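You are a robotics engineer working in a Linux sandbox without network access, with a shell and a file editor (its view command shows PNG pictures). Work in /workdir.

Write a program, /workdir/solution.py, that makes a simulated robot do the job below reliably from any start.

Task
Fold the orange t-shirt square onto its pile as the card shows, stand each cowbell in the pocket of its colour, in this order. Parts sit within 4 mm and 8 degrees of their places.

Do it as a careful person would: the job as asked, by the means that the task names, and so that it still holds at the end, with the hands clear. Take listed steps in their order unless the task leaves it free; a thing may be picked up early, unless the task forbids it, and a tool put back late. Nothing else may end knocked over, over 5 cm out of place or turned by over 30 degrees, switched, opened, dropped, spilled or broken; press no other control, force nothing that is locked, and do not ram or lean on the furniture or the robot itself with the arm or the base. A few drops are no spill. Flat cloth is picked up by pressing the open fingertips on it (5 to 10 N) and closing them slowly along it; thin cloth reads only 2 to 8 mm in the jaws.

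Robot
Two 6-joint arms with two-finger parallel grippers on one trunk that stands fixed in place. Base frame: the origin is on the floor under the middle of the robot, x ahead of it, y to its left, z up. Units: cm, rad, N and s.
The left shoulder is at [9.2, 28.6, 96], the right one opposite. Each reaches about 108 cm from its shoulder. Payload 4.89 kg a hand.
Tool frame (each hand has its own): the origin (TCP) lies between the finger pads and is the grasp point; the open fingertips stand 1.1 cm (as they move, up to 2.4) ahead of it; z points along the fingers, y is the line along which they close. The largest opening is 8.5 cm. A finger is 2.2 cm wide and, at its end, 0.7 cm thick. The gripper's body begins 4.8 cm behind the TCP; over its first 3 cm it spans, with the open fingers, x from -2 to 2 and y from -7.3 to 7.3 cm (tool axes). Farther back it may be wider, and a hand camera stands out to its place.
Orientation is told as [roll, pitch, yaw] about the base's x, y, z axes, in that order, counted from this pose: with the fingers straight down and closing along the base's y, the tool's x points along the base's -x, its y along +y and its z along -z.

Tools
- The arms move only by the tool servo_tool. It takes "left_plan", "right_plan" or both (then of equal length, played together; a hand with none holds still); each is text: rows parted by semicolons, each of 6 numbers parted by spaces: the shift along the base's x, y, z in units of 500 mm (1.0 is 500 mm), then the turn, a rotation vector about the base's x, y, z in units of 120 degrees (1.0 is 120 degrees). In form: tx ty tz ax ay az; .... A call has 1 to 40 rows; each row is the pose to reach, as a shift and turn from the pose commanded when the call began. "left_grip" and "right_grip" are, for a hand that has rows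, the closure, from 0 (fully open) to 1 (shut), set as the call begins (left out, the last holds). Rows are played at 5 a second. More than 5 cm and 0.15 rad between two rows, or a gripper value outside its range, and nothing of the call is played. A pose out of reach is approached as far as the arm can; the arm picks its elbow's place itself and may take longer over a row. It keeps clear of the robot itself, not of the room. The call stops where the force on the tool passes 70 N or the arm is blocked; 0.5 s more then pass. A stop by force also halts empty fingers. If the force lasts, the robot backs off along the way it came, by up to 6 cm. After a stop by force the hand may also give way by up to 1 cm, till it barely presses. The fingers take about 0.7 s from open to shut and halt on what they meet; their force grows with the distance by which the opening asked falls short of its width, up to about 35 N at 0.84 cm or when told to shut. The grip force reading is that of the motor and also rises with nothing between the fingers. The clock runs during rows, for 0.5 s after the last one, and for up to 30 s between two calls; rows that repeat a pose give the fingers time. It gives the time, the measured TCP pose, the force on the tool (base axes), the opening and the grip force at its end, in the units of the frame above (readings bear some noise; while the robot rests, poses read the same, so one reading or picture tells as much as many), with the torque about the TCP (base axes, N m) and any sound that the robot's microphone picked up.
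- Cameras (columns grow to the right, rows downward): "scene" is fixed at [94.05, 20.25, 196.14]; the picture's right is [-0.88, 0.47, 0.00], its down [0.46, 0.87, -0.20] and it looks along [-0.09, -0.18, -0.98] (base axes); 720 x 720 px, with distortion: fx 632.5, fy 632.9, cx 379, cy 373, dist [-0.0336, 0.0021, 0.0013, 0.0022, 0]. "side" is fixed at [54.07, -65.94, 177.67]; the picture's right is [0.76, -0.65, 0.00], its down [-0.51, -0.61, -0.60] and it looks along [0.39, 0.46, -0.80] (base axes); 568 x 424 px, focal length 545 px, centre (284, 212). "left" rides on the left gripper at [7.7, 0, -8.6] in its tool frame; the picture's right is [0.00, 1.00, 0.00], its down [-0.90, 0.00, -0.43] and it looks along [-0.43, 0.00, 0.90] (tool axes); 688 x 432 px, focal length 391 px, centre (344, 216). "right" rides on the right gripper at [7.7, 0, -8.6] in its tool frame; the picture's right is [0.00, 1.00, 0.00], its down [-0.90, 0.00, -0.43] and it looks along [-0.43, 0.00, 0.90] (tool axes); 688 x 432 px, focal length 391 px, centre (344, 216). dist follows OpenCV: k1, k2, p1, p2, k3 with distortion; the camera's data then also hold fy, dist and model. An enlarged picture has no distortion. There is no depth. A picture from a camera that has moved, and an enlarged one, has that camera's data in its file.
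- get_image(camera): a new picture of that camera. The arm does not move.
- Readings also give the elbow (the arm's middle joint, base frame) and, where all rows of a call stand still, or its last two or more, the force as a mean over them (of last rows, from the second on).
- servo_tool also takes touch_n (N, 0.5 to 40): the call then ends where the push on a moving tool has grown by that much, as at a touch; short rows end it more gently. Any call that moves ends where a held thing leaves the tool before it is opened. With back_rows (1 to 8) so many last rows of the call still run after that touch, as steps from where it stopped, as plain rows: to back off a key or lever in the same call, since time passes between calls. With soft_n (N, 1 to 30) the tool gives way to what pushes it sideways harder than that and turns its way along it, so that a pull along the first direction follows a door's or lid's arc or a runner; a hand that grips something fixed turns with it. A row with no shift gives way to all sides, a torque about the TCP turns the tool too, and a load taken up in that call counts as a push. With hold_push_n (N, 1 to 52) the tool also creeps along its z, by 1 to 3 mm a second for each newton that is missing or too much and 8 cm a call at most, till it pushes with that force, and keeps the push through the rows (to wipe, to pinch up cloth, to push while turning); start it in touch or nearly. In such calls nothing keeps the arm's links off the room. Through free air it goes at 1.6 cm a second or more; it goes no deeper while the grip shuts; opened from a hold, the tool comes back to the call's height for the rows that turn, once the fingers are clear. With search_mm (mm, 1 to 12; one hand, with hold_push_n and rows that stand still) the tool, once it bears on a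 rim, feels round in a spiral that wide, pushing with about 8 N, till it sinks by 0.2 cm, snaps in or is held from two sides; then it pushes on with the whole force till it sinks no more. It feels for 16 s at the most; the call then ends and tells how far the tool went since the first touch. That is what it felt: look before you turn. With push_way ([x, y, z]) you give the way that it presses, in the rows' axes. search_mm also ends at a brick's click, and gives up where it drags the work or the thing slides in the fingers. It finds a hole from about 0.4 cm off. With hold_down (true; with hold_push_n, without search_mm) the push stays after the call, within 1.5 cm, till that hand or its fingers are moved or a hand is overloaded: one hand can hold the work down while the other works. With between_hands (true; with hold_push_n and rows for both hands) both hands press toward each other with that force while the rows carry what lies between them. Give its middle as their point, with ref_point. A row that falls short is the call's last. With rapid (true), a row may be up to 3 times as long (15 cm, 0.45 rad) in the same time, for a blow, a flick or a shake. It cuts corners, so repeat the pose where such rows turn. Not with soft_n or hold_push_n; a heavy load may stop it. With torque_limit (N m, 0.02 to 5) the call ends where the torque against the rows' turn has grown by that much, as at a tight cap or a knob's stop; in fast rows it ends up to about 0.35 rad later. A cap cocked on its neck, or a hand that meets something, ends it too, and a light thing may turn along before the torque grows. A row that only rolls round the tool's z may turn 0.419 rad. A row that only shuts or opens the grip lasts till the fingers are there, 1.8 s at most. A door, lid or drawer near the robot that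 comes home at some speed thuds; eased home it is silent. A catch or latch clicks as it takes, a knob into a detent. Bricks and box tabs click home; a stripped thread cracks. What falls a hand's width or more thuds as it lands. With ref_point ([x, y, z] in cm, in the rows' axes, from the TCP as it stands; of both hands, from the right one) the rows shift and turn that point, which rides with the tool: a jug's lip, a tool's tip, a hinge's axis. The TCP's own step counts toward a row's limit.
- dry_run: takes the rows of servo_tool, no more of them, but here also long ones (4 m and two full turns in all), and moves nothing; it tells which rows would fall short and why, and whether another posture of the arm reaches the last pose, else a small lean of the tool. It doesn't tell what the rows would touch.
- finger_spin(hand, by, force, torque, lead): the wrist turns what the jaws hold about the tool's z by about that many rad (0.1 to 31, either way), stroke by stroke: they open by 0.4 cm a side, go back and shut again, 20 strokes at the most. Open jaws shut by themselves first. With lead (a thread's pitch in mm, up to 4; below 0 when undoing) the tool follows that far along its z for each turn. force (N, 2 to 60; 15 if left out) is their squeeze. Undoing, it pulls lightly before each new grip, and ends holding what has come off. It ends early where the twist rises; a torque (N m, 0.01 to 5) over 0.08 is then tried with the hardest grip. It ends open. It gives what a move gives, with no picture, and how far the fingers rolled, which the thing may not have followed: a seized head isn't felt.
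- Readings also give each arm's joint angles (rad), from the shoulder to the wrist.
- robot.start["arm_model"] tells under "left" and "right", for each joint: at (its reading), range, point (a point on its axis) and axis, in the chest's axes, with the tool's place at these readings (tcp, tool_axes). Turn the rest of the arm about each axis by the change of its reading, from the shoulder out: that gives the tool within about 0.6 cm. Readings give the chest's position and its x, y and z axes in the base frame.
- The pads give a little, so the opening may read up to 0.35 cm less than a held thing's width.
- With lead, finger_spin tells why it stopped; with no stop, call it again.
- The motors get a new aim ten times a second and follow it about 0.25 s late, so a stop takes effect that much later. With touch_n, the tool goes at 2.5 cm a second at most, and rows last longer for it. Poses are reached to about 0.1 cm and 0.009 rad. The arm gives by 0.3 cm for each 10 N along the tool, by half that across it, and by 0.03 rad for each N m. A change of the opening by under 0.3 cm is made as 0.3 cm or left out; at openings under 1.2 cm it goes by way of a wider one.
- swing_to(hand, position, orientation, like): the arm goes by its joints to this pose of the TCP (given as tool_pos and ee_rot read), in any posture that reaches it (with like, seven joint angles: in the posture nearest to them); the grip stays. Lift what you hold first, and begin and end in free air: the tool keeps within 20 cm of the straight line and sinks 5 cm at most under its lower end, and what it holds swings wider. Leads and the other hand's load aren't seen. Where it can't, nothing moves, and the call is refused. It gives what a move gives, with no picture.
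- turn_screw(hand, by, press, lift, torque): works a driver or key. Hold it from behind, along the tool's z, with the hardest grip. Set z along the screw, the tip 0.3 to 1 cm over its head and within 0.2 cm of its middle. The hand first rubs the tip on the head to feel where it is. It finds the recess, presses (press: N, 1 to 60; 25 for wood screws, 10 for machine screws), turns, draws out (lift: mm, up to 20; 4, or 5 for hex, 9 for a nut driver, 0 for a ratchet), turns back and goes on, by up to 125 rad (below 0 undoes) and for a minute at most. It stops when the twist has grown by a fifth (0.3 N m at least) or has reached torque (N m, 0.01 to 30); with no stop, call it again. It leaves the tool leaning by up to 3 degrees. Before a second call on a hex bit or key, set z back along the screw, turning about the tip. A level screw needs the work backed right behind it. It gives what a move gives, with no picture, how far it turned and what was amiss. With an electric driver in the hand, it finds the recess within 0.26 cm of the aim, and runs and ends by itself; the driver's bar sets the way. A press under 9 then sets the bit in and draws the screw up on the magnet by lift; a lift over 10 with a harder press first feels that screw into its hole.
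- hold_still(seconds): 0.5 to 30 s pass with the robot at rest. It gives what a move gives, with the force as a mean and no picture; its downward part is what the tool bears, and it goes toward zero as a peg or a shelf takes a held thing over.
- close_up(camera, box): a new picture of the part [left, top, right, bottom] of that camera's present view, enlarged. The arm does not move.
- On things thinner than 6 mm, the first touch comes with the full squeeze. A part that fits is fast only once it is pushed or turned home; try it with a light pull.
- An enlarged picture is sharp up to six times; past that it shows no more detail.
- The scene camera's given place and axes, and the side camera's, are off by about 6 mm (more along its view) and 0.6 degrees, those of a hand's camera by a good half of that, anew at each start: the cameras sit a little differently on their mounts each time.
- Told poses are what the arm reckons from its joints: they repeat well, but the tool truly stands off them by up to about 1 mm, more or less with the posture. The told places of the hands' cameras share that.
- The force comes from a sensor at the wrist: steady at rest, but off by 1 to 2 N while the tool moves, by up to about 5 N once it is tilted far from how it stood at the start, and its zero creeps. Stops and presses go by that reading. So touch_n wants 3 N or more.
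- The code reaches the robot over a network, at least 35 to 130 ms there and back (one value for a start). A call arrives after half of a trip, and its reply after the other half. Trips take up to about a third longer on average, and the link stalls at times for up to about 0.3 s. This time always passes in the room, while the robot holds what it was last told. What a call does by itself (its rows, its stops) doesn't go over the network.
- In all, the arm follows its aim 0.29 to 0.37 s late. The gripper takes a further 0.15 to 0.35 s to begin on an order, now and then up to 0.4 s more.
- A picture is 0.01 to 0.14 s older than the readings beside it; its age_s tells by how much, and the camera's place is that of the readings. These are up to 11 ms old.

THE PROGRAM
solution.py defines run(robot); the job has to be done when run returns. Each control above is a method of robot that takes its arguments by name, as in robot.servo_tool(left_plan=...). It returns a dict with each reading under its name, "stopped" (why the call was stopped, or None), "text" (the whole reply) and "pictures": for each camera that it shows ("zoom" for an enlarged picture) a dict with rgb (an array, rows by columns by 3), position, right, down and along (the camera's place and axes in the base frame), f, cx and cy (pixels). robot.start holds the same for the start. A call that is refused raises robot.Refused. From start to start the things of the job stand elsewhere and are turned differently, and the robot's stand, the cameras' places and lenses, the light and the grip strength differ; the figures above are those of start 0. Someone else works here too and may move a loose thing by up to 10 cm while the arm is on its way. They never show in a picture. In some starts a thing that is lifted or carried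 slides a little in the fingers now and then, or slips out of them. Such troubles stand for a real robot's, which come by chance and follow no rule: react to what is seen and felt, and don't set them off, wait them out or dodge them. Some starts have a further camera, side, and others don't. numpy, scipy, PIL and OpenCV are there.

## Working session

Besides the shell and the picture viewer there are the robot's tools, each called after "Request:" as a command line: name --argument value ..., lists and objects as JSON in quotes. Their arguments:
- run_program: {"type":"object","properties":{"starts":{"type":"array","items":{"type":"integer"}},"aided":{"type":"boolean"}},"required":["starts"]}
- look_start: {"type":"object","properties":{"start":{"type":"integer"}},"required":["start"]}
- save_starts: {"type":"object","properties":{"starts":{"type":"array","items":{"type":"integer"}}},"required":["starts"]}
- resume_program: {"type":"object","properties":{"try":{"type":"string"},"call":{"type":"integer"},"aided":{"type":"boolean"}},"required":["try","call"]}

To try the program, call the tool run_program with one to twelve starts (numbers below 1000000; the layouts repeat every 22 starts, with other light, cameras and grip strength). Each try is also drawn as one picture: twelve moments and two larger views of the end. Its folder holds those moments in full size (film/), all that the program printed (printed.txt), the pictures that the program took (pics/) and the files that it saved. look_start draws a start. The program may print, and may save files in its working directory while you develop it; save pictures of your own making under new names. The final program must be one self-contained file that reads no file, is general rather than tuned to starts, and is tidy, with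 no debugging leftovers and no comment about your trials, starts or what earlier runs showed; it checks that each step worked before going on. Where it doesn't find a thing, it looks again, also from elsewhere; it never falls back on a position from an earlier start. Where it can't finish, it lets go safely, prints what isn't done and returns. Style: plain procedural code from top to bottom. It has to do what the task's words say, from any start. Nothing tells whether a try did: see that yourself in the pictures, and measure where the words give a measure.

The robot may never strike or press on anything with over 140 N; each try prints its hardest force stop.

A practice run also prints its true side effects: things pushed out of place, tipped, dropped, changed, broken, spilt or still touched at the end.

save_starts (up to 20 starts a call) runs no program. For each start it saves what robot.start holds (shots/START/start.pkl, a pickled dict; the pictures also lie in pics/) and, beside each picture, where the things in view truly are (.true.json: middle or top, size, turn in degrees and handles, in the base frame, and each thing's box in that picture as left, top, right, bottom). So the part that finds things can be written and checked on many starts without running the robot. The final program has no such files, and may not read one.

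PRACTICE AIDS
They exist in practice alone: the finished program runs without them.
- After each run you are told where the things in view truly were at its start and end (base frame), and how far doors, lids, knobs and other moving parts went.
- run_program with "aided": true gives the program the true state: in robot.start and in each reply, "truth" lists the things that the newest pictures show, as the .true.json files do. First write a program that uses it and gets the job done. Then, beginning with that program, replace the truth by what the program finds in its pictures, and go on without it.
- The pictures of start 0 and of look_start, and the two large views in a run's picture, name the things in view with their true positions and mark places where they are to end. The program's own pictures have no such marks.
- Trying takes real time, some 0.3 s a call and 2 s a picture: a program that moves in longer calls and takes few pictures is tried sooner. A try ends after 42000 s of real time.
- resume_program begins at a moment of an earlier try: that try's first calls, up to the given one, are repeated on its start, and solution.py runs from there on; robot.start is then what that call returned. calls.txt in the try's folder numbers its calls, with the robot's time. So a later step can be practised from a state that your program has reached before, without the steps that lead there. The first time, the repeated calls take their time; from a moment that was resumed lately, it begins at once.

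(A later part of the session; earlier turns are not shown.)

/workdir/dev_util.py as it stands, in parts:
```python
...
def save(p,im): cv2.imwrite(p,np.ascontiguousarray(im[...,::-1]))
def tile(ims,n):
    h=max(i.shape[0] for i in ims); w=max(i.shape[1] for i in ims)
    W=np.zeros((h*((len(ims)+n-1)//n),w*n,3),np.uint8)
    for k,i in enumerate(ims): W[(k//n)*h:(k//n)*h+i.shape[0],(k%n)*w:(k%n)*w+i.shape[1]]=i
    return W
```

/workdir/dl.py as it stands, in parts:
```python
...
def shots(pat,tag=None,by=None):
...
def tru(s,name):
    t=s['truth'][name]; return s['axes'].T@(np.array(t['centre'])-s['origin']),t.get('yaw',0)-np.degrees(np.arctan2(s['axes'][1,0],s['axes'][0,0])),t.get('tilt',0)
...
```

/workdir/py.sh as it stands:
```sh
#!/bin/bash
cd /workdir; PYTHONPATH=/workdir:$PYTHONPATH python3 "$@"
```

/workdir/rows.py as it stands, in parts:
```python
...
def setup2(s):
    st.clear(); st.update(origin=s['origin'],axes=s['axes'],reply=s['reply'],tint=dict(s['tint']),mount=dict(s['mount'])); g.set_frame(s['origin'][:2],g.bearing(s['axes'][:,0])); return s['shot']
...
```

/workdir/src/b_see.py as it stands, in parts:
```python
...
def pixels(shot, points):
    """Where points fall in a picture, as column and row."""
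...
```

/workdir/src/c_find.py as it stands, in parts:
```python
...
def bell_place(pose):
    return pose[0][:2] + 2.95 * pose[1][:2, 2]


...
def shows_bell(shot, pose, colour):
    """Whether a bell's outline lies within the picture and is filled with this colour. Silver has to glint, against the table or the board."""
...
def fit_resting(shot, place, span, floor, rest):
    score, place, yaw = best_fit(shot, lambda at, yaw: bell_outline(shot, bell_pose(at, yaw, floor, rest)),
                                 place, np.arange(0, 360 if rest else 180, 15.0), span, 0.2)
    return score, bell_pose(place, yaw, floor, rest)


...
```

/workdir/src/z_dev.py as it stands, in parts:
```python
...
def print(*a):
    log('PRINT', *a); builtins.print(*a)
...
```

```bash
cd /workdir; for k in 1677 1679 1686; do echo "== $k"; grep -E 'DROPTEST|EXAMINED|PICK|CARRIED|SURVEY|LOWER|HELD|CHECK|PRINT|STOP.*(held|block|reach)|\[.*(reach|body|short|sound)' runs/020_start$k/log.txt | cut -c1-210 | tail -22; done
```

```text
== 1677
HELD silver fit-exp [0.0, -0.0, -0.03] swing -0.0 true-exp [-0.09, 0.05, 0.01] tilt 0 true-fit [-0.09, 0.05, 0.04] board true-fit [-0.22, -0.08, 0.0]
LOWER 0.03
CARRIED silver True {'into_pocket': True}
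SURVEY board [10.67, -18.72] 0.48 gol[10.8, -29.5] sil[10.7, -24.1] red[17.0, -46.5] gre[3.4, -22.1] blu[29.6, -28.0] seated 2
PICK red ('left', 0, 2.5, [10.7, -18.7])
HELD red fit-exp [0.09, -0.0, 0.48] swing 2.0 true-exp [-0.03, -0.01, 0.32] tilt 0 true-fit [-0.02, -0.01, -0.16] board true-fit [-0.23, -0.08, -0.0]
LOWER -0.02
CARRIED red True {'into_pocket': True}
SURVEY board [10.7, -18.72] 0.48 gol[10.8, -29.5] red[10.7, -18.7] sil[10.7, -24.1] gre[3.5, -22.1] blu[29.6, -28.0] seated 3
PICK green ('left', 0, 2.5, [10.7, -13.3])
DROPTEST 2 [7.49, -12.99, 6.3]
CARRIED green False {'into_pocket': True}
SURVEY board [10.7, -18.77] 0.48 gol[10.8, -29.6] red[10.7, -18.8] sil[10.7, -24.2] blu[29.6, -28.0] seated 3
PICK blue ('left', 0, 2.5, [10.6, -8.0])
HELD blue fit-exp [-0.1, 0.0, 0.08] swing -0.0 true-exp [-0.03, -0.04, 0.0] tilt 0 true-fit [0.07, -0.04, -0.08] board true-fit [-0.2, -0.03, 0.0]
LOWER -0.05
CARRIED blue True {'into_pocket': True}
SURVEY board [10.7, -18.75] 0.48 gol[10.8, -29.6] blu[10.6, -8.0] red[10.7, -18.8] sil[10.7, -24.2] seated 4
SURVEY board [10.7, -18.72] 0.8 gol[10.9, -29.5] blu[10.5, -7.9] red[10.7, -18.7] sil[10.8, -24.1] seated 4
EXAMINED green [9.79, -12.92] rest 1 floor 2.1 true [-32.8, -24.1, -72.4] 174.0 96
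SURVEY board [10.67, -18.72] 0.8 gol[10.8, -29.5] blu[10.5, -7.9] red[10.7, -18.7] sil[10.7, -24.1] gre[9.8, -12.9] LYING1 seated 4
PRINT Stopped, because these cowbells cannot be found, taken or seated: green. Not done: standing the cowbells in their pockets.
== 1679
PICK silver ('left', 0, 2.5, [12.5, -24.3])
HELD silver fit-exp [-0.0, -0.0, -0.03] swing -0.0 true-exp [-0.05, 0.01, -0.0] tilt 0 true-fit [-0.05, 0.01, 0.03] board true-fit [-0.05, -0.22, 0.0]
LOWER 0.06
CARRIED silver True {'into_pocket': True}
SURVEY board [12.61, -18.92] -1.12 sil[12.5, -24.3] gol[12.4, -29.7] red[20.8, -34.3] gre[3.7, -5.8] blu[8.6, -45.5] seated 2
PICK red ('left', 0, 2.5, [12.6, -18.9])
HELD red fit-exp [0.0, -0.0, 0.14] swing 0.0 true-exp [0.1, 0.06, -0.07] tilt 0 true-fit [0.1, 0.06, -0.21] board true-fit [0.02, -0.23, 0.0]
LOWER -0.13
CARRIED red True {'into_pocket': True}
SURVEY board [12.61, -18.92] -0.8 sil[12.5, -24.3] red[12.6, -18.9] gol[12.5, -29.7] gre[3.7, -5.7] blu[8.6, -45.5] seated 3
PICK green ('left', 0, 2.5, [12.7, -13.5])
DROPTEST 0 [12.23, -13.41, 6.33]
CARRIED green False {'into_pocket': True}
SURVEY board [12.61, -18.95] -0.8 sil[12.5, -24.4] red[12.6, -19.0] gol[12.5, -29.8] blu[8.6, -45.5] seated 3
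PICK blue ('left', 0, 2.5, [12.8, -8.2])
HELD blue fit-exp [0.0, 0.0, 0.02] swing -0.0 true-exp [0.05, 0.01, -0.03] tilt 0 true-fit [0.05, 0.01, -0.06] board true-fit [0.02, -0.19, -0.0]
LOWER -0.02
CARRIED blue True {'into_pocket': True}
SURVEY board [12.61, -18.95] -1.12 sil[12.5, -24.4] red[12.6, -19.0] blu[12.8, -8.2] gol[12.4, -29.7] seated 4
SURVEY board [12.61, -18.97] -1.12 sil[12.5, -24.4] red[12.6, -19.0] blu[12.8, -8.2] gol[12.4, -29.8] seated 4
SURVEY board [12.61, -18.95] -0.8 sil[12.5, -24.4] red[12.6, -19.0] blu[12.8, -8.2] gol[12.5, -29.8] seated 4
PRINT Stopped, because these cowbells cannot be found, taken or seated: green. Not done: standing the cowbells in their pockets.
== 1686
PICK silver ('left', 52, 3.6, [30.0, -26.5])
LOWER -0.03
CARRIED silver True {}
SURVEY board [15.9, -20.32] 1.2 gol[16.1, -31.1] sil[30.2, -26.4] red[42.1, -44.4] gre[5.8, -18.4] blu[42.3, -35.4] seated 1
PICK silver ('left', 0, 2.5, [16.0, -25.7])
HELD silver fit-exp [-0.05, -0.0, 0.14] swing 0.0 true-exp [0.03, 0.07, -0.0] tilt 0 true-fit [0.08, 0.07, -0.14] board true-fit [-0.08, 0.17, 0.0]
LOWER -0.12
CARRIED silver True {'into_pocket': True}
SURVEY board [15.9, -20.32] 1.2 gol[16.1, -31.1] sil[16.0, -25.7] red[42.2, -44.4] gre[5.8, -18.4] blu[42.3, -35.5] seated 2
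PICK red ('left', 0, 2.5, [15.9, -20.3])
HELD red fit-exp [-0.05, -0.0, 0.14] swing -0.0 true-exp [-0.04, -0.01, -0.03] tilt 0 true-fit [0.01, -0.01, -0.17] board true-fit [0.08, -0.17, -0.0]
LOWER -0.12
CARRIED red True {'into_pocket': True}
SURVEY board [15.9, -20.32] 1.52 gol[16.2, -31.1] red[15.9, -20.3] sil[16.0, -25.7] gre[5.8, -18.4] blu[42.3, -35.4] seated 3
PICK green ('left', 0, 2.5, [15.8, -14.9])
DROPTEST 2 [13.2, -15.43, 6.3]
CARRIED green False {'into_pocket': True}
EXAMINED green [5.27, -24.26] rest 1 floor 0.0 true [5.27, -24.34, 1.1] -87.25 94
SURVEY board [15.93, -20.29] 1.2 gol[16.2, -31.1] red[15.9, -20.3] sil[16.0, -25.7] gre[5.3, -24.3] LYING1 blu[42.3, -35.4] seated 3
212 travel<pick_bell<carry_bell t=503.1 real=2120  ["left hand out of reach, approached as far as the arm can: row 6 (row 6: the arm would meet the robot's body; short by 0.4 cm and 0.07 rad)"] | l [0.6, -24.5,
213 travel<pick_bell<carry_bell t=508.1 real=2136  ["left hand out of reach, approached as far as the arm can: row 21 (row 21: the arm would meet the robot's body; short by 2.6 cm and 0.105 rad"] | l [3.6, -25.
PRINT Stopped, because an arm cannot get to where it is needed. Not done: standing the cowbells in their pockets.
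```

```bash
cd /workdir; cat mock.py | sed -n 1,80p | cut -c1-260; grep -E '^21[0-4]' runs/020_start1686/log.txt | cut -c1-420; grep -l "meet the robot" runs/*/log.txt; grep -h "meet the robot" runs/01[4-9]*/log.txt | cut -c1-330 | head
```

```text
import sys,os,pickle,numpy as np
from scipy.spatial.transform import Rotation as Rot
from dev_util import load
R0=np.diag([-1.,1,-1]); UP=np.array([0,0,1.])
K={'np':np,'S':{},'play':None}; exec(open('/workdir/exp/kin.py').read().split('def audit')[0],K)
class Mock:
    class Refused(Exception): pass
    def __init__(s,k,verbose=False):
        d,T=load(k); s.start=d; d['truth']=list(T.values()); s.t=0; s.issues=[]; s.n=0; s.T=T
        s.P={h:(np.array(d[h+'_tool_pos']),np.eye(3)) for h in('left','right')}; s.w={'left':8.5,'right':8.5}
    def rep(s,**k):
        r=dict(s.start); r['text']=''; r['time']=round(s.t,1); r.pop('truth'); r['stopped']=None; s.n+=1
        for h in s.P: r[h+'_tool_pos']=list(s.P[h][0]); r[h+'_ee_rot']=list(Rot.from_matrix(s.P[h][1]).as_euler('xyz')); r[h+'_gripper_width']=s.w[h]
        r.update(k); return r
    def servo_tool(s,**k):
        Q={}; n=0
        for h in s.P:
            if h+'_plan' not in k: continue
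            rows=np.array([[float(x) for x in r.split()] for r in k[h+'_plan'].split(';')]); assert len(rows)<=40 and n in(0,len(rows)); n=len(rows)
            p,R=s.P[h]; Q[h]=[(p+r[:3]*50,Rot.from_rotvec(r[3:]*np.radians(120)).as_matrix()@R) for r in rows]
            for a,b in zip([s.P[h]]+Q[h],Q[h]): assert np.linalg.norm(a[0]-b[0])<=5.0 and Rot.from_matrix(a[1]@b[1].T).magnitude()<=0.15,(np.linalg.norm(a[0]-b[0]),Rot.from_matrix(a[1]@b[1].T).magnitude())
            if h+'_grip' in k: s.w[h]=max(0.3,8.5*(1-k[h+'_grip']))
        A={h:[(p,R@R0) for p,R in Q.get(h,[s.P[h]]*n)] for h in s.P}; out=[]
        for h in Q:
            C=[K['capsules'](h,*q) for q in A[h]]; sp=min(c[0]['spare'] for c in C); q6=max(abs(c[0]['q6']) for c in C); low=min(min(a[2],b[2])-r for _,c in C for a,b,r in c[:8]+c[9:])-74
            if sp<0.4: out.append('%s spare %.1f'%(h,sp))
            if q6>3.0: out.append('%s q6 %.2f'%(h,q6))
            if low<0.8: out.append('%s low %.1f'%(h,low))
            if min(c[0]['sn'] for c in C)<.4: out.append(h+' singular')
            near=min(np.hypot(*q[0][:2]) for q in A[h])
            if near<33: out.append('%s trunk %.0f'%(h,near))
            s.P[h]=Q[h][-1]
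        cl=min(K['clear'](l,r) for l,r in zip(A['left'],A['right']))
        if cl<2.5:
            l,r=min(zip(A['left'],A['right']),key=lambda lr:K['clear'](*lr)); a=K['capsules']('left',*l)[1]; b=K['capsules']('right',*r)[1]
            out.append('clear %.1f caps %s'%(cl,min((K['segd'](p[0],p[1],q[0],q[1])-p[2]-q[2],i,j) for i,p in enumerate(a) for j,q in enumerate(b))[1:]))
        if out:
            f=sys._getframe(2); names=[]
            while f and len(names)<4:
                if f.f_code.co_name not in('call','play','move','wrapped'): names.append('%s:%d'%(f.f_code.co_name,f.f_lineno))
                f=f.f_back
            s.issues.append('%03d %s %s'%(s.n+1,'<'.join(names),out))
        s.t+=n*.2+.6
        return s.rep()
    def get_image(s,camera):
        c=dict(s.start['pictures'][camera])
        if camera in s.P:
            p,R=s.P[camera]; R=R@R0; c.update(position=p+R@[7.7,0,-8.6],right=R@[0,1.,0],down=R@[-.903,0,-.43],along=R@[-.43,0,.903])
        return s.rep(pictures={camera:c})
    def close_up(s,camera,box): return s.rep(pictures={'zoom':s.start['pictures'][camera]})
    def hold_still(s,seconds): s.t+=seconds; return s.rep()
if __name__=='__main__':
    for k in map(int,sys.argv[1:]):
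        os.environ['MOCK']='1'; d=f'/workdir/tmp/mock_start{k}'; os.makedirs(d,exist_ok=True); os.chdir(d)
        if os.path.exists('log.txt'): os.remove('log.txt')
        G={}; exec(compile(open('/workdir/solution.py').read(),'/workdir/solution.py','exec'),G); m=Mock(k); G['run'](m); print('== start',k,'time %.0f'%m.t,'calls',m.n)
        for i in m.issues: print('   ',i)
        t=open('log.txt').read()
        if 'Traceback' in t: print(t[t.index('Traceback'):][-900:])
210 travel<look<examine_bell t=500.0 real=2107   | l [3.2, -24.3, 18.9] F[-0.7, -0.3, -0.2] w8.52 g0 | r [-54.5, -99.6, 28.3] F[-0.2, 0.6, 0.8] w8.52 g0
212 travel<pick_bell<carry_bell t=503.1 real=2120  ["left hand out of reach, approached as far as the arm can: row 6 (row 6: the arm would meet the robot's body; short by 0.4 cm and 0.07 rad)"] | l [0.6, -24.5, 18.2] F[-0.3, -1.0, 0.9] w8.52 g0 | r [-54.5, -99.6, 28.3] F[-0.4, 0.7, 0.5] w8.52 g0
213 travel<pick_bell<carry_bell t=508.1 real=2136  ["left hand out of reach, approached as far as the arm can: row 21 (row 21: the arm would meet the robot's body; short by 2.6 cm and 0.105 rad"] | l [3.6, -25.1, 15.1] F[-0.7, -1.1, 1.0] w8.52 g0 | r [-54.5, -99.6, 28.3] F[-0.3, 0.7, 0.7] w8.52 g0
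214 travel t=511.2 real=2148   | l [18.1, -27.6, 28.3] F[-0.8, -0.4, 0.0] w8.52 g0 | r [-54.6, -99.6, 28.3] F[-0.1, 0.8, 0.6] w8.52 g0
runs/007_start357/log.txt
runs/007_start401/log.txt
runs/012_start1116/log.txt
runs/015_start1533/log.txt
runs/019_start1660/log.txt
runs/020_start1686/log.txt
042 draw_cloth<lay_face_down<fold_shirt t=111.1 real=1609  ["right hand out of reach, approached as far as the arm can: row 4 (row 4: the arm would meet the robot's body; short by 0.6 cm and 0.0 rad)"] | l [-3.5, -33.3, 1.3] F[-0.6, -3.4, 1.6] w0.24 g39 | r [-2.1, -73.0, 1.7] F[2.3, 4.8, -2.1] w0.32 g38
290 draw_cloth<lay_face_down<fold_shirt t=650.2 real=4030  ["right hand out of reach, approached as far as the arm can: row 18 (row 18: the arm would meet the robot's body; short by 0.3 cm and 0.0 rad)"] | l [-3.2, -24.0, 1.4] F[-2.0, -6.5, -1.9] w0.29 g35 | r [-1.4, -62.4, 1.5] F[-0.5, 3.9, 1.3] w0.44 g7
```

```bash
cd /workdir; cat > tmp/g79.py <<'EOF'
from dl import *
from rows import g,st,setup2,centre
cells=[]
S=[s for s in shots('020_start1679') if 'survey' in s['by'] and s['truth']['green cowbell']['tilt']>3][:9]
for s in S:
    sh=setup2(s); t=tru(s,'green cowbell'); u=g.pixels(sh,t[0])
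    fits=[g.fit_resting(sh,t[0][:2],2.0,2.1,r) for r in range(3)]
    print(s['n'],t,u.round(),[(round(f[0],2),g.shows_bell(sh,f[1],'green'),(g.bell_place(f[1])-t[0][:2]).round(1).tolist()) for f in fits])
    k=sh['f']/np.linalg.norm(t[0]-sh['position']); z=200/(14*k); cells.append(cv2.warpAffine(sh['rgb'],np.array([[z,0,100-z*u[0]],[0,z,100-z*u[1]]]),(200,200)))
save('/workdir/tmp/a.jpg',tile(cells,9))
EOF
./py.sh tmp/g79.py; grep -h EXAMINED runs/020*/log.txt | cut -c1-120
```

```text
112 (array([ 12.8701823 , -14.24390433,   5.1       ]), np.float64(-178.75), 20) [425. 140.] [(np.float64(0.38), np.True_, [0.1, -0.0]), (np.float64(0.39), np.True_, [0.4, 0.6]), (np.float64(0.31), np.False_, [1.6, -1.7])]
114 (array([ 12.8701823 , -14.24390433,   5.1       ]), np.float64(-178.75), 20) [407. 164.] [(np.float64(0.33), np.True_, [-0.3, 0.2]), (np.float64(0.39), np.True_, [0.4, 0.5]), (np.float64(0.39), np.True_, [0.6, -0.2])]
116 (array([ 12.8701823 , -14.24390433,   5.1       ]), np.float64(-178.75), 20) [ 479. -174.] [(np.float64(0.0), False, [-2.2, -2.2]), (np.float64(0.0), False, [-2.2, -2.2]), (np.float64(0.0), False, [-2.2, -2.2])]
118 (array([ 12.8701823 , -14.24390433,   5.1       ]), np.float64(-178.75), 20) [658. 262.] [(np.float64(0.36), np.False_, [0.2, -0.4]), (np.float64(0.45), np.False_, [-0.3, -2.0]), (np.float64(0.32), False, [1.0, 0.6])]
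120 (array([ 12.8701823 , -14.24390433,   5.1       ]), np.float64(-178.75), 20) [324. 211.] [(np.float64(0.33), np.True_, [0.2, 0.2]), (np.float64(0.38), np.True_, [0.5, 0.1]), (np.float64(0.37), np.True_, [0.5, -0.3])]
122 (array([ 12.8701823 , -14.24390433,   5.1       ]), np.float64(-178.75), 20) [660.  42.] [(np.float64(0.21), False, [-0.2, -0.2]), (np.float64(0.28), np.True_, [-1.0, -1.6]), (np.float64(0.3), False, [0.5, 0.7])]
124 (array([ 12.8701823 , -14.24390433,   5.1       ]), np.float64(-178.75), 20) [276. -83.] [(np.float64(0.0), False, [-2.2, -2.2]), (np.float64(0.0), False, [-2.2, -2.2]), (np.float64(0.0), False, [-2.2, -2.2])]
126 (array([ 12.8701823 , -14.24390433,   5.1       ]), np.float64(-178.75), 20) [ 643. -289.] [(np.float64(0.0), False, [-2.2, -2.2]), (np.float64(0.0), False, [-2.2, -2.2]), (np.float64(0.0), False, [-2.2, -2.2])]
128 (array([ 12.8701823 , -14.24390433,   5.1       ]), np.float64(-178.75), 20) [1003.  102.] [(np.float64(0.0), False, [-2.2, -2.2]), (np.float64(0.0), False, [-2.2, -2.2]), (np.float64(0.0), False, [-2.2, -2.2])]
EXAMINED silver [28.57, -30.28] rest 1 floor 0.0 true [28.56, -30.17, 1.1] 97.0 94
EXAMINED green [4.48, -24.54] rest 1 floor 0.0 true [4.56, -24.37, 1.1] -85.0 94
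EXAMINED green [24.0, -19.33] rest 0 floor 0.0 true [23.96, -19.17, 2.9] 4.0 0
EXAMINED silver [16.82, -27.16] rest 0 floor 2.1 true [16.94, -27.35, 4.7] -180.0 0
EXAMINED green [16.41, -17.76] rest 0 floor 2.1 true [16.84, -16.95, 5.1] -178.0 18
EXAMINED green [16.46, -16.23] rest 0 floor 2.1 true [16.54, -16.45, 4.7] -179.0 0
EXAMINED silver [11.13, -33.81] rest 1 floor 0.0 true [10.96, -33.68, 1.1] -59.0 94
EXAMINED green [21.55, -16.72] rest 0 floor 2.1 true [21.5, -16.07, 5.0] -167.0 21
EXAMINED silver [16.44, -27.62] rest 0 floor 0.0 true [16.5, -27.7, 2.9] 12.0 0
EXAMINED green [9.79, -12.92] rest 1 floor 2.1 true [-32.8, -24.1, -72.4] 174.0 96
EXAMINED silver [14.56, -20.95] rest 1 floor 2.1 true [13.7, -21.34, 5.1] -15.75 26
EXAMINED silver [14.36, -19.13] rest 1 floor 2.1 true [14.29, -19.04, 3.5] 9.25 94
EXAMINED silver [22.92, -17.33] rest 1 floor 0.0 true [22.84, -17.26, 1.1] 80.75 94
EXAMINED green [18.05, -31.65] rest 1 floor 0.0 true [17.97, -31.74, 1.1] 178.75 94
EXAMINED silver [47.54, -28.34] rest 1 floor 0.0 true [47.46, -28.39, 1.1] -44.0 94
EXAMINED silver [45.05, -30.7] rest 1 floor 0.0 true [44.86, -30.59, 1.1] -52.0 94
EXAMINED silver [42.9, -33.43] rest 1 floor 0.0 true [42.86, -33.49, 1.1] -15.0 94
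EXAMINED green [17.68, -30.22] rest 0 floor 0.0 true [17.66, -30.09, 2.9] -127.0 0
EXAMINED silver [14.26, -6.69] rest 1 floor 0.0 true [14.32, -6.47, 1.1] 128.75 94
EXAMINED green [9.25, -34.37] rest 1 floor 0.0 true [9.39, -34.31, 1.1] -153.25 94
EXAMINED red [12.67, -44.93] rest 0 floor 0.0 true [12.67, -44.88, 2.9] -207.25 0
EXAMINED silver [30.02, -12.93] rest 1 floor 0.0 true [30.14, -12.92, 1.1] -221.25 94
EXAMINED green [5.27, -24.26] rest 1 floor 0.0 true [5.27, -24.34, 1.1] -87.25 94
EXAMINED silver [23.9, -20.8] rest 0 floor 0.0 true [23.91, -20.85, 2.9] -1.0 0
EXAMINED green [33.36, -29.62] rest 0 floor 2.1 true [33.32, -29.26, 5.0] 6.0 16
EXAMINED silver [17.36, -22.66] rest 0 floor 2.1 true [17.49, -22.28, 5.0] 174.0 17
EXAMINED green [16.97, -32.91] rest 0 floor 2.1 true [16.99, -33.08, 4.7] 176.0 0
EXAMINED silver [15.56, -25.76] rest 0 floor 2.1 true [15.42, -25.84, 5.3] 2.0 0
EXAMINED green [1.88, -6.27] rest 1 floor 0.0 true [1.92, -6.24, 1.1] 44.0 94
EXAMINED green [7.69, -9.71] rest 1 floor 0.0 true [7.62, -9.74, 1.1] 39.0 94
```

```bash
cd /workdir; cat build.sh; wc -l src/*; cat src/a_base.py
```

```text
#!/bin/bash
cd /workdir; CORE="src/a_base.py src/b_see.py src/c_find.py src/d_things.py src/e_shirt.py src/f_run.py"
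if [ "$1" = final ]; then cat $CORE > solution.py; else cat $CORE src/z_dev.py src/x_log.py src/$1.py > solution.py; fi
python3 -m py_compile solution.py && wc -l solution.py
   326 src/a_base.py
   220 src/b_see.py
   335 src/c_find.py
   443 src/d_things.py
   481 src/e_shirt.py
    85 src/f_run.py
    24 src/x_bells.py
    25 src/x_full.py
    54 src/x_log.py
    26 src/x_pile.py
    41 src/x_survey.py
    68 src/z_dev.py
  2128 total
"""Folds the orange t-shirt onto its pile, then stands each cowbell in its pocket.

All places are in the table's frame, in cm: the origin is the front left corner of
the top, x runs away from the robot, y to the left (so the table lies at y < 0) and
z up. Angles are in degrees. A pose is a pair of TCP position and rotation matrix.
"""
import itertools

import cv2
import numpy as np
from scipy.spatial.transform import Rotation

HANDS = ("left", "right")
SIDE = {"left": 1.0, "right": -1.0}
UP = np.array([0.0, 0.0, 1.0])
FINGERS_DOWN = np.diag([-1.0, 1.0, -1.0])
CAMERA_MOUNT = np.array([7.7, 0.0, -8.6])
OPEN = 8.5
TRAVEL_HEIGHT = 17.0
# Balls that cover the gripper's body, its fingers and the camera: x, y, z in the tool's frame, and radius.
GRIPPER_BALLS = np.array([(0, 4.7, -5.5, 2.6), (0, -4.7, -5.5, 2.6), (0, 3, 0, 1.8), (0, -3, 0, 1.8), (7.7, 0, -9.5, 2.8)])

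TABLE_TOP = 74.0
TABLE_DEPTH, TABLE_WIDTH, TABLE_RIM = 68.0, 123.0, 1.8
BOARD_HALF = np.array([3.32, 13.5])
POCKET_PITCH, POCKET_FLOOR, POCKET_RIM = 5.4, 1.8, 2.4
FOLDED = np.array([22.0, 18.0])
PILE_HEIGHT = 4.1
MOST_CARRIES = 10
COLOURS = ("gold", "silver", "red", "green", "blue")

# Colours as (log red/green, log blue/green), counted from those of the table top.
CHROMA = {"gold": (0.45, -1.25), "silver": (0.20, -0.15), "red": (1.40, -0.27), "green": (-0.55, -0.70),
          "blue": (-0.38, 0.48), "cloth": (0.82, -0.70), "wood": (0.52, -0.58)}

# What the program knows: the robot, its last reply, the table's frame, the commanded
# poses, each camera's corrections and the places of the things.
state = {}


class Trouble(Exception):
    """A step has failed in a way that the program cannot mend."""


# ---------------------------------------------------------------- geometry

def heading(angle):
    return np.array([np.cos(np.radians(angle)), np.sin(np.radians(angle))])


def bearing(vector):
    return np.degrees(np.arctan2(vector[1], vector[0]))


def wrap(angle, period=360.0):
    return (angle + period / 2) % period - period / 2


def unit(vector):
    return vector / max(np.linalg.norm(vector), 1e-9)


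def about_z(angle):
    cos, sin = heading(angle)
    return np.array([[cos, -sin, 0.0], [sin, cos, 0.0], [0.0, 0.0, 1.0]])


def leaning(angle, toward):
    """The rotation that swings fingers pointing down by this angle toward a bearing."""
    axis = np.array([*heading(toward - 90), 0.0])
    return Rotation.from_rotvec(axis * np.radians(angle)).as_matrix()


def grip_turn(yaw, lean=0.0):
    """Fingers closing across the bearing yaw and leaning toward it, so both tips stay level."""
    return leaning(lean, yaw) @ about_z(yaw) @ FINGERS_DOWN


def tips_ahead(width):
    """How far the fingertips stand ahead of the TCP at this opening."""
    return np.sqrt(32.5 - (width / 2 - 0.6) ** 2) - 3.27


def tips_at(place, height, turn, width=0.0):
    """The pose that has the fingertips at this place and height."""
    return np.array([place[0], place[1], height]) - turn[:, 2] * tips_ahead(width), turn


def tips_of(pose, width=0.0):
    return pose[0] + pose[1][:, 2] * tips_ahead(width)


def shifted(pose, shift):
    return pose[0] + shift, pose[1]


def carried(pose, start, end):
    """Where a pose gets to when it rides along from the pose start to the pose end."""
    turn = end[1] @ start[1].T
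    return end[0] + turn @ (pose[0] - start[0]), turn @ pose[1]


def lean_of(turn):
    return np.degrees(np.arccos(np.clip(-turn[2, 2], -1, 1)))


def angle_between(pose, other):
    return np.degrees(Rotation.from_matrix(pose[1] @ other[1].T).magnitude())


def pieces(corners, closed=False, length=0.3):
    """A line through these corners, cut into short pieces."""
    corners = np.array([*corners, *corners[:closed]], float)
    run = np.concatenate([[0], np.cumsum(np.linalg.norm(np.diff(corners, axis=0), axis=1))])
    marks = np.linspace(0, run[-1], int(run[-1] / length) + 2)
    points = np.stack([np.interp(marks, run, corners[:, i]) for i in range(3)], 1)
    return np.stack([points[:-1], points[1:]], 1)


def to_segment(points, start, end):
    """Distance of each point from a line segment."""
    along = end - start
    share = np.clip((points - start) @ along / max(along @ along, 1e-9), 0, 1)
    return np.linalg.norm(points - start - share[..., None] * along, axis=-1)


def to_rectangle(points, middle, yaw, half):
    """Distance of each point from a rectangle; negative inside."""
    local = np.abs((points - middle) @ np.stack([heading(yaw), heading(yaw + 90)], 1)) - half
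    return np.linalg.norm(np.maximum(local, 0), axis=-1) + np.minimum(local.max(-1), 0)


# ---------------------------------------------------------------- the arms

def posture(hand, pose):
    """The reach to spare (cm), the wrist's roll and the arm's bearing at a pose."""
    position, turn = pose
    wrist = position - 24.2 * turn[:, 2] - state["shoulder"][hand]
    arm = bearing(wrist) + SIDE[hand] * np.degrees(np.arcsin(min(1, 13.4 / np.hypot(*wrist[:2]))))
    link = unit(np.cross(turn[:, 2], [*heading(arm + 90), 0]))
    joint = wrist - 10 * link
    spare = 81.65 - np.hypot(joint[:2] @ heading(arm), joint[2])
    return spare, bearing([-turn[:, 0] @ link, -turn[:, 1] @ link]), arm


def reaches(hand, pose, margin=1.0):
    spare, roll, _ = posture(hand, pose)
    return spare > margin and abs(roll) < 168


def within_reach(hand, pose):
    """The pose, leaned about the fingertips toward the arm's longest stretch as far as its length demands, and then drawn in."""
    tips = tips_of(pose)
    stretched = leaning(60, bearing(tips - state["shoulder"][hand])) @ -UP
    axis = unit(np.cross(pose[1][:, 2], stretched))
    for angle in np.arange(0, np.arccos(min(1.0, pose[1][:, 2] @ stretched)) + 0.01, 0.035):
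        leaned = tips_at(tips, tips[2], Rotation.from_rotvec(axis * angle).as_matrix() @ pose[1])
        spare = posture(hand, leaned)[0]
        if spare > 0.8:
            return leaned
    return shifted(leaned, 1.1 * (spare - 0.8) * np.append(heading(bearing(stretched)), 0))


def extra_lean(hand, pose):
    return angle_between(pose, within_reach(hand, pose))


def arm_balls(hand, pose):
    """Balls that cover an arm from the shoulder to the fingertips."""
    position, turn = pose
    shoulder, left = state["shoulder"][hand], np.array([*heading(posture(hand, pose)[2] + 90), 0])
    wrist = position - 24.2 * turn[:, 2]
    joint = wrist - 10 * unit(np.cross(turn[:, 2], left))
    chord = joint + 12.7 * SIDE[hand] * left - shoulder
    elbow = shoulder + chord / 2 + unit(np.cross(chord, left)) * np.sqrt(max(0, 40.85 ** 2 - chord @ chord / 4))
    links = pieces([elbow, shoulder + chord, joint, wrist, position - 8 * turn[:, 2]], length=2.0)[:, 1]
    upper = np.vstack([np.linspace(shoulder, elbow, 8) - 14 * SIDE[hand] * left, elbow - 7 * SIDE[hand] * left, elbow])
    return np.vstack([np.insert(upper, 3, 6.0, 1), np.insert(links, 3, 4.5, 1),
                      np.column_stack([position + GRIPPER_BALLS[:, :3] @ turn.T, GRIPPER_BALLS[:, 3]])])


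def arms_apart(poses):
    """The gap between the two arms when the hands have these poses."""
    left, right = (arm_balls(hand, poses[hand]) for hand in HANDS)
    return (np.linalg.norm(left[:, None, :3] - right[:, :3], axis=-1) - left[:, 3:] - right[:, 3]).min()


def least_gap(stations):
    return min(arms_apart({hand: within_reach(hand, station[hand]) for hand in HANDS}) for station in stations)


def unrolled(hand, pose):
    """A pose as position, lean vector and a yaw that is continuous over the wrist's range."""
    lean, toward = lean_of(pose[1]), bearing(pose[1][:, 2])
    yaw = bearing((leaning(lean, toward).T @ pose[1] @ FINGERS_DOWN)[:, 0])
    _, roll, arm = posture(hand, pose)
    return np.array([*pose[0], *(lean * heading(toward)), arm + roll + wrap(yaw - arm - roll)])


def rolled(numbers):
    lean = numbers[3:5]
    return numbers[:3], leaning(np.linalg.norm(lean), bearing(lean)) @ about_z(numbers[5]) @ FINGERS_DOWN


def measured(hand):
    reply = state["reply"]
    turn = Rotation.from_euler("xyz", reply[hand + "_ee_rot"]).as_matrix() @ FINGERS_DOWN
    return state["axes"].T @ (reply[hand + "_tool_pos"] - state["origin"]), state["axes"].T @ turn


def opening(hand):
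    return state["reply"][hand + "_gripper_width"]


def push_up(hand):
    return state["reply"][hand + "_contact_force"][2]


def tension():
    """How hard what both hands hold pulls them toward each other."""
    apart = state["axes"] @ unit(state["aim"]["left"][0] - state["aim"]["right"][0])
    return np.subtract(state["reply"]["right_contact_force"], state["reply"]["left_contact_force"]) @ apart / 2


def play(rows, widths=None, **options):
    """Plays poses row by row, for one hand or both. Tells whether they ran to their end."""
    for hand, width in (widths or {}).items():
        options[hand + "_grip"] = float(np.clip(1 - width / OPEN, 0, 1))
    for first in range(0, len(next(iter(rows.values()))), 40):
        for hand, poses in rows.items():
            position, turn = state["aim"][hand]
            options[hand + "_plan"] = "; ".join(
                " ".join("%.5f" % value for value in (
                    *state["axes"] @ (p - position) / 50,
                    *state["axes"] @ Rotation.from_matrix(r @ turn.T).as_rotvec() / np.radians(120)))
                for p, r in poses[first:first + 40])
            state["aim"][hand] = poses[first:first + 40][-1]
        reply = state["reply"] = state["robot"].servo_tool(**options)
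        astray = any(np.linalg.norm(measured(hand)[0] - state["aim"][hand][0]) > 1.5 for hand in rows)
        if reply["stopped"] or astray or "hold_push_n" in options:
            state["aim"].update({hand: measured(hand) for hand in rows})
            if reply["stopped"] or (astray and "hold_push_n" not in options):
                return False
    return True


def rows_through(stations, step):
    """Rows from the commanded poses through stations; each station holds a pose for each moving hand."""
    rows = {hand: [] for hand in stations[0]}
    here = {hand: unrolled(hand, state["aim"][hand]) for hand in rows}
    for station in stations:
        there = {hand: unrolled(hand, within_reach(hand, station[hand])) for hand in rows}
        gaps = [there[hand] - here[hand] for hand in rows]
        count = int(np.ceil(max(0.5, *(np.linalg.norm(gap[:3]) / step for gap in gaps),
                                *((np.linalg.norm(gap[3:5]) + abs(gap[5])) / 8.3 for gap in gaps))))
        for hand, gap in zip(rows, gaps):
            rows[hand] += [rolled(here[hand] + gap * (k + 1) / count) for k in range(count)]
        here = there
    return rows


def move_through(stations, widths=None, step=4.5, hold=0, **options):
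    """Takes one hand or both through stations, and holds the last one for so many rows."""
    return play({hand: poses + poses[-1:] * hold for hand, poses in rows_through(stations, step).items()}, widths, **options)


def move(hand, poses, **options):
    return move_through([{hand: pose} for pose in poses], **options)


def set_fingers(widths, rows=2):
    return play({hand: [state["aim"][hand]] * rows for hand in widths}, widths)


def raised(pose, height=TRAVEL_HEIGHT):
    return shifted(pose, UP * max(0.0, height - tips_of(pose)[2]))


def backed(pose, distance):
    return shifted(pose, -pose[1][:, 2] * distance)


def resting(hand):
    """A pose in front of the hand's own shoulder, clear of the other arm."""
    forward = bearing(state["axes"][0])
    return tips_at(state["shoulder"][hand][:2] + 44 * heading(forward + 12 * SIDE[hand]), 27, grip_turn(forward))


def nearer_hand(place):
    return min(HANDS, key=lambda hand: np.linalg.norm(place - state["shoulder"][hand][:2]) - 6 * SIDE[hand])


def safe_route(start, end):
    """The stations between two pairs of poses that keep the arms apart: none, by turns, or drawn back toward rest."""
    def drawn_back(poses):
        return {hand: shifted(pose, 16 * unit(resting(hand)[0] - pose[0])) for hand, pose in poses.items()}

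    def gap(route):
        rows = rows_through([start, *route, end], 3.0)
        return min(arms_apart(dict(zip(rows, pair))) for pair in zip(*rows.values()))

    rest = {hand: resting(hand) for hand in HANDS}
    routes = ([], [drawn_back(start)], [drawn_back(end)], *([dict(start, **{hand: end[hand]})] for hand in HANDS),
              [drawn_back(start), drawn_back(end)], *([dict(start, **{hand: rest[hand]}), dict(end, **{hand: rest[hand]})] for hand in HANDS), [rest])
    enough = min(5.0, arms_apart(state["aim"]) - 0.5, arms_apart(end) - 0.5)
    for route in routes:
        if gap(route) > enough:
            return route
    return max(routes, key=gap)


def travel(goals, widths=None, hold=1):
    """Takes empty hands to poses: up, across above all things, and down. A hand with no goal goes to rest."""
    goals = {hand: goals.get(hand, resting(hand)) for hand in HANDS}
    for detour, height in (([], TRAVEL_HEIGHT), ([{hand: resting(hand) for hand in HANDS}], TRAVEL_HEIGHT - 6)):
        start = {hand: raised(pose) for hand, pose in state["aim"].items()}
        end = {hand: within_reach(hand, raised(pose, height)) for hand, pose in goals.items()}
        if widths and min(tips_of(pose)[2] for pose in state["aim"].values()) < 7:
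            move_through([start])
        if move_through([start, *(detour or safe_route(start, end)), end, goals], widths, hold=hold):
            # A stop or a push leaves the robot's own aim a little off the one kept here; in free air the reading tells it.
            for hand in HANDS:
                if np.linalg.norm(measured(hand)[0] - state["aim"][hand][0]) > 0.25:
                    state["aim"][hand] = measured(hand)
            return
    raise Trouble("an arm cannot get to where it is needed")
```

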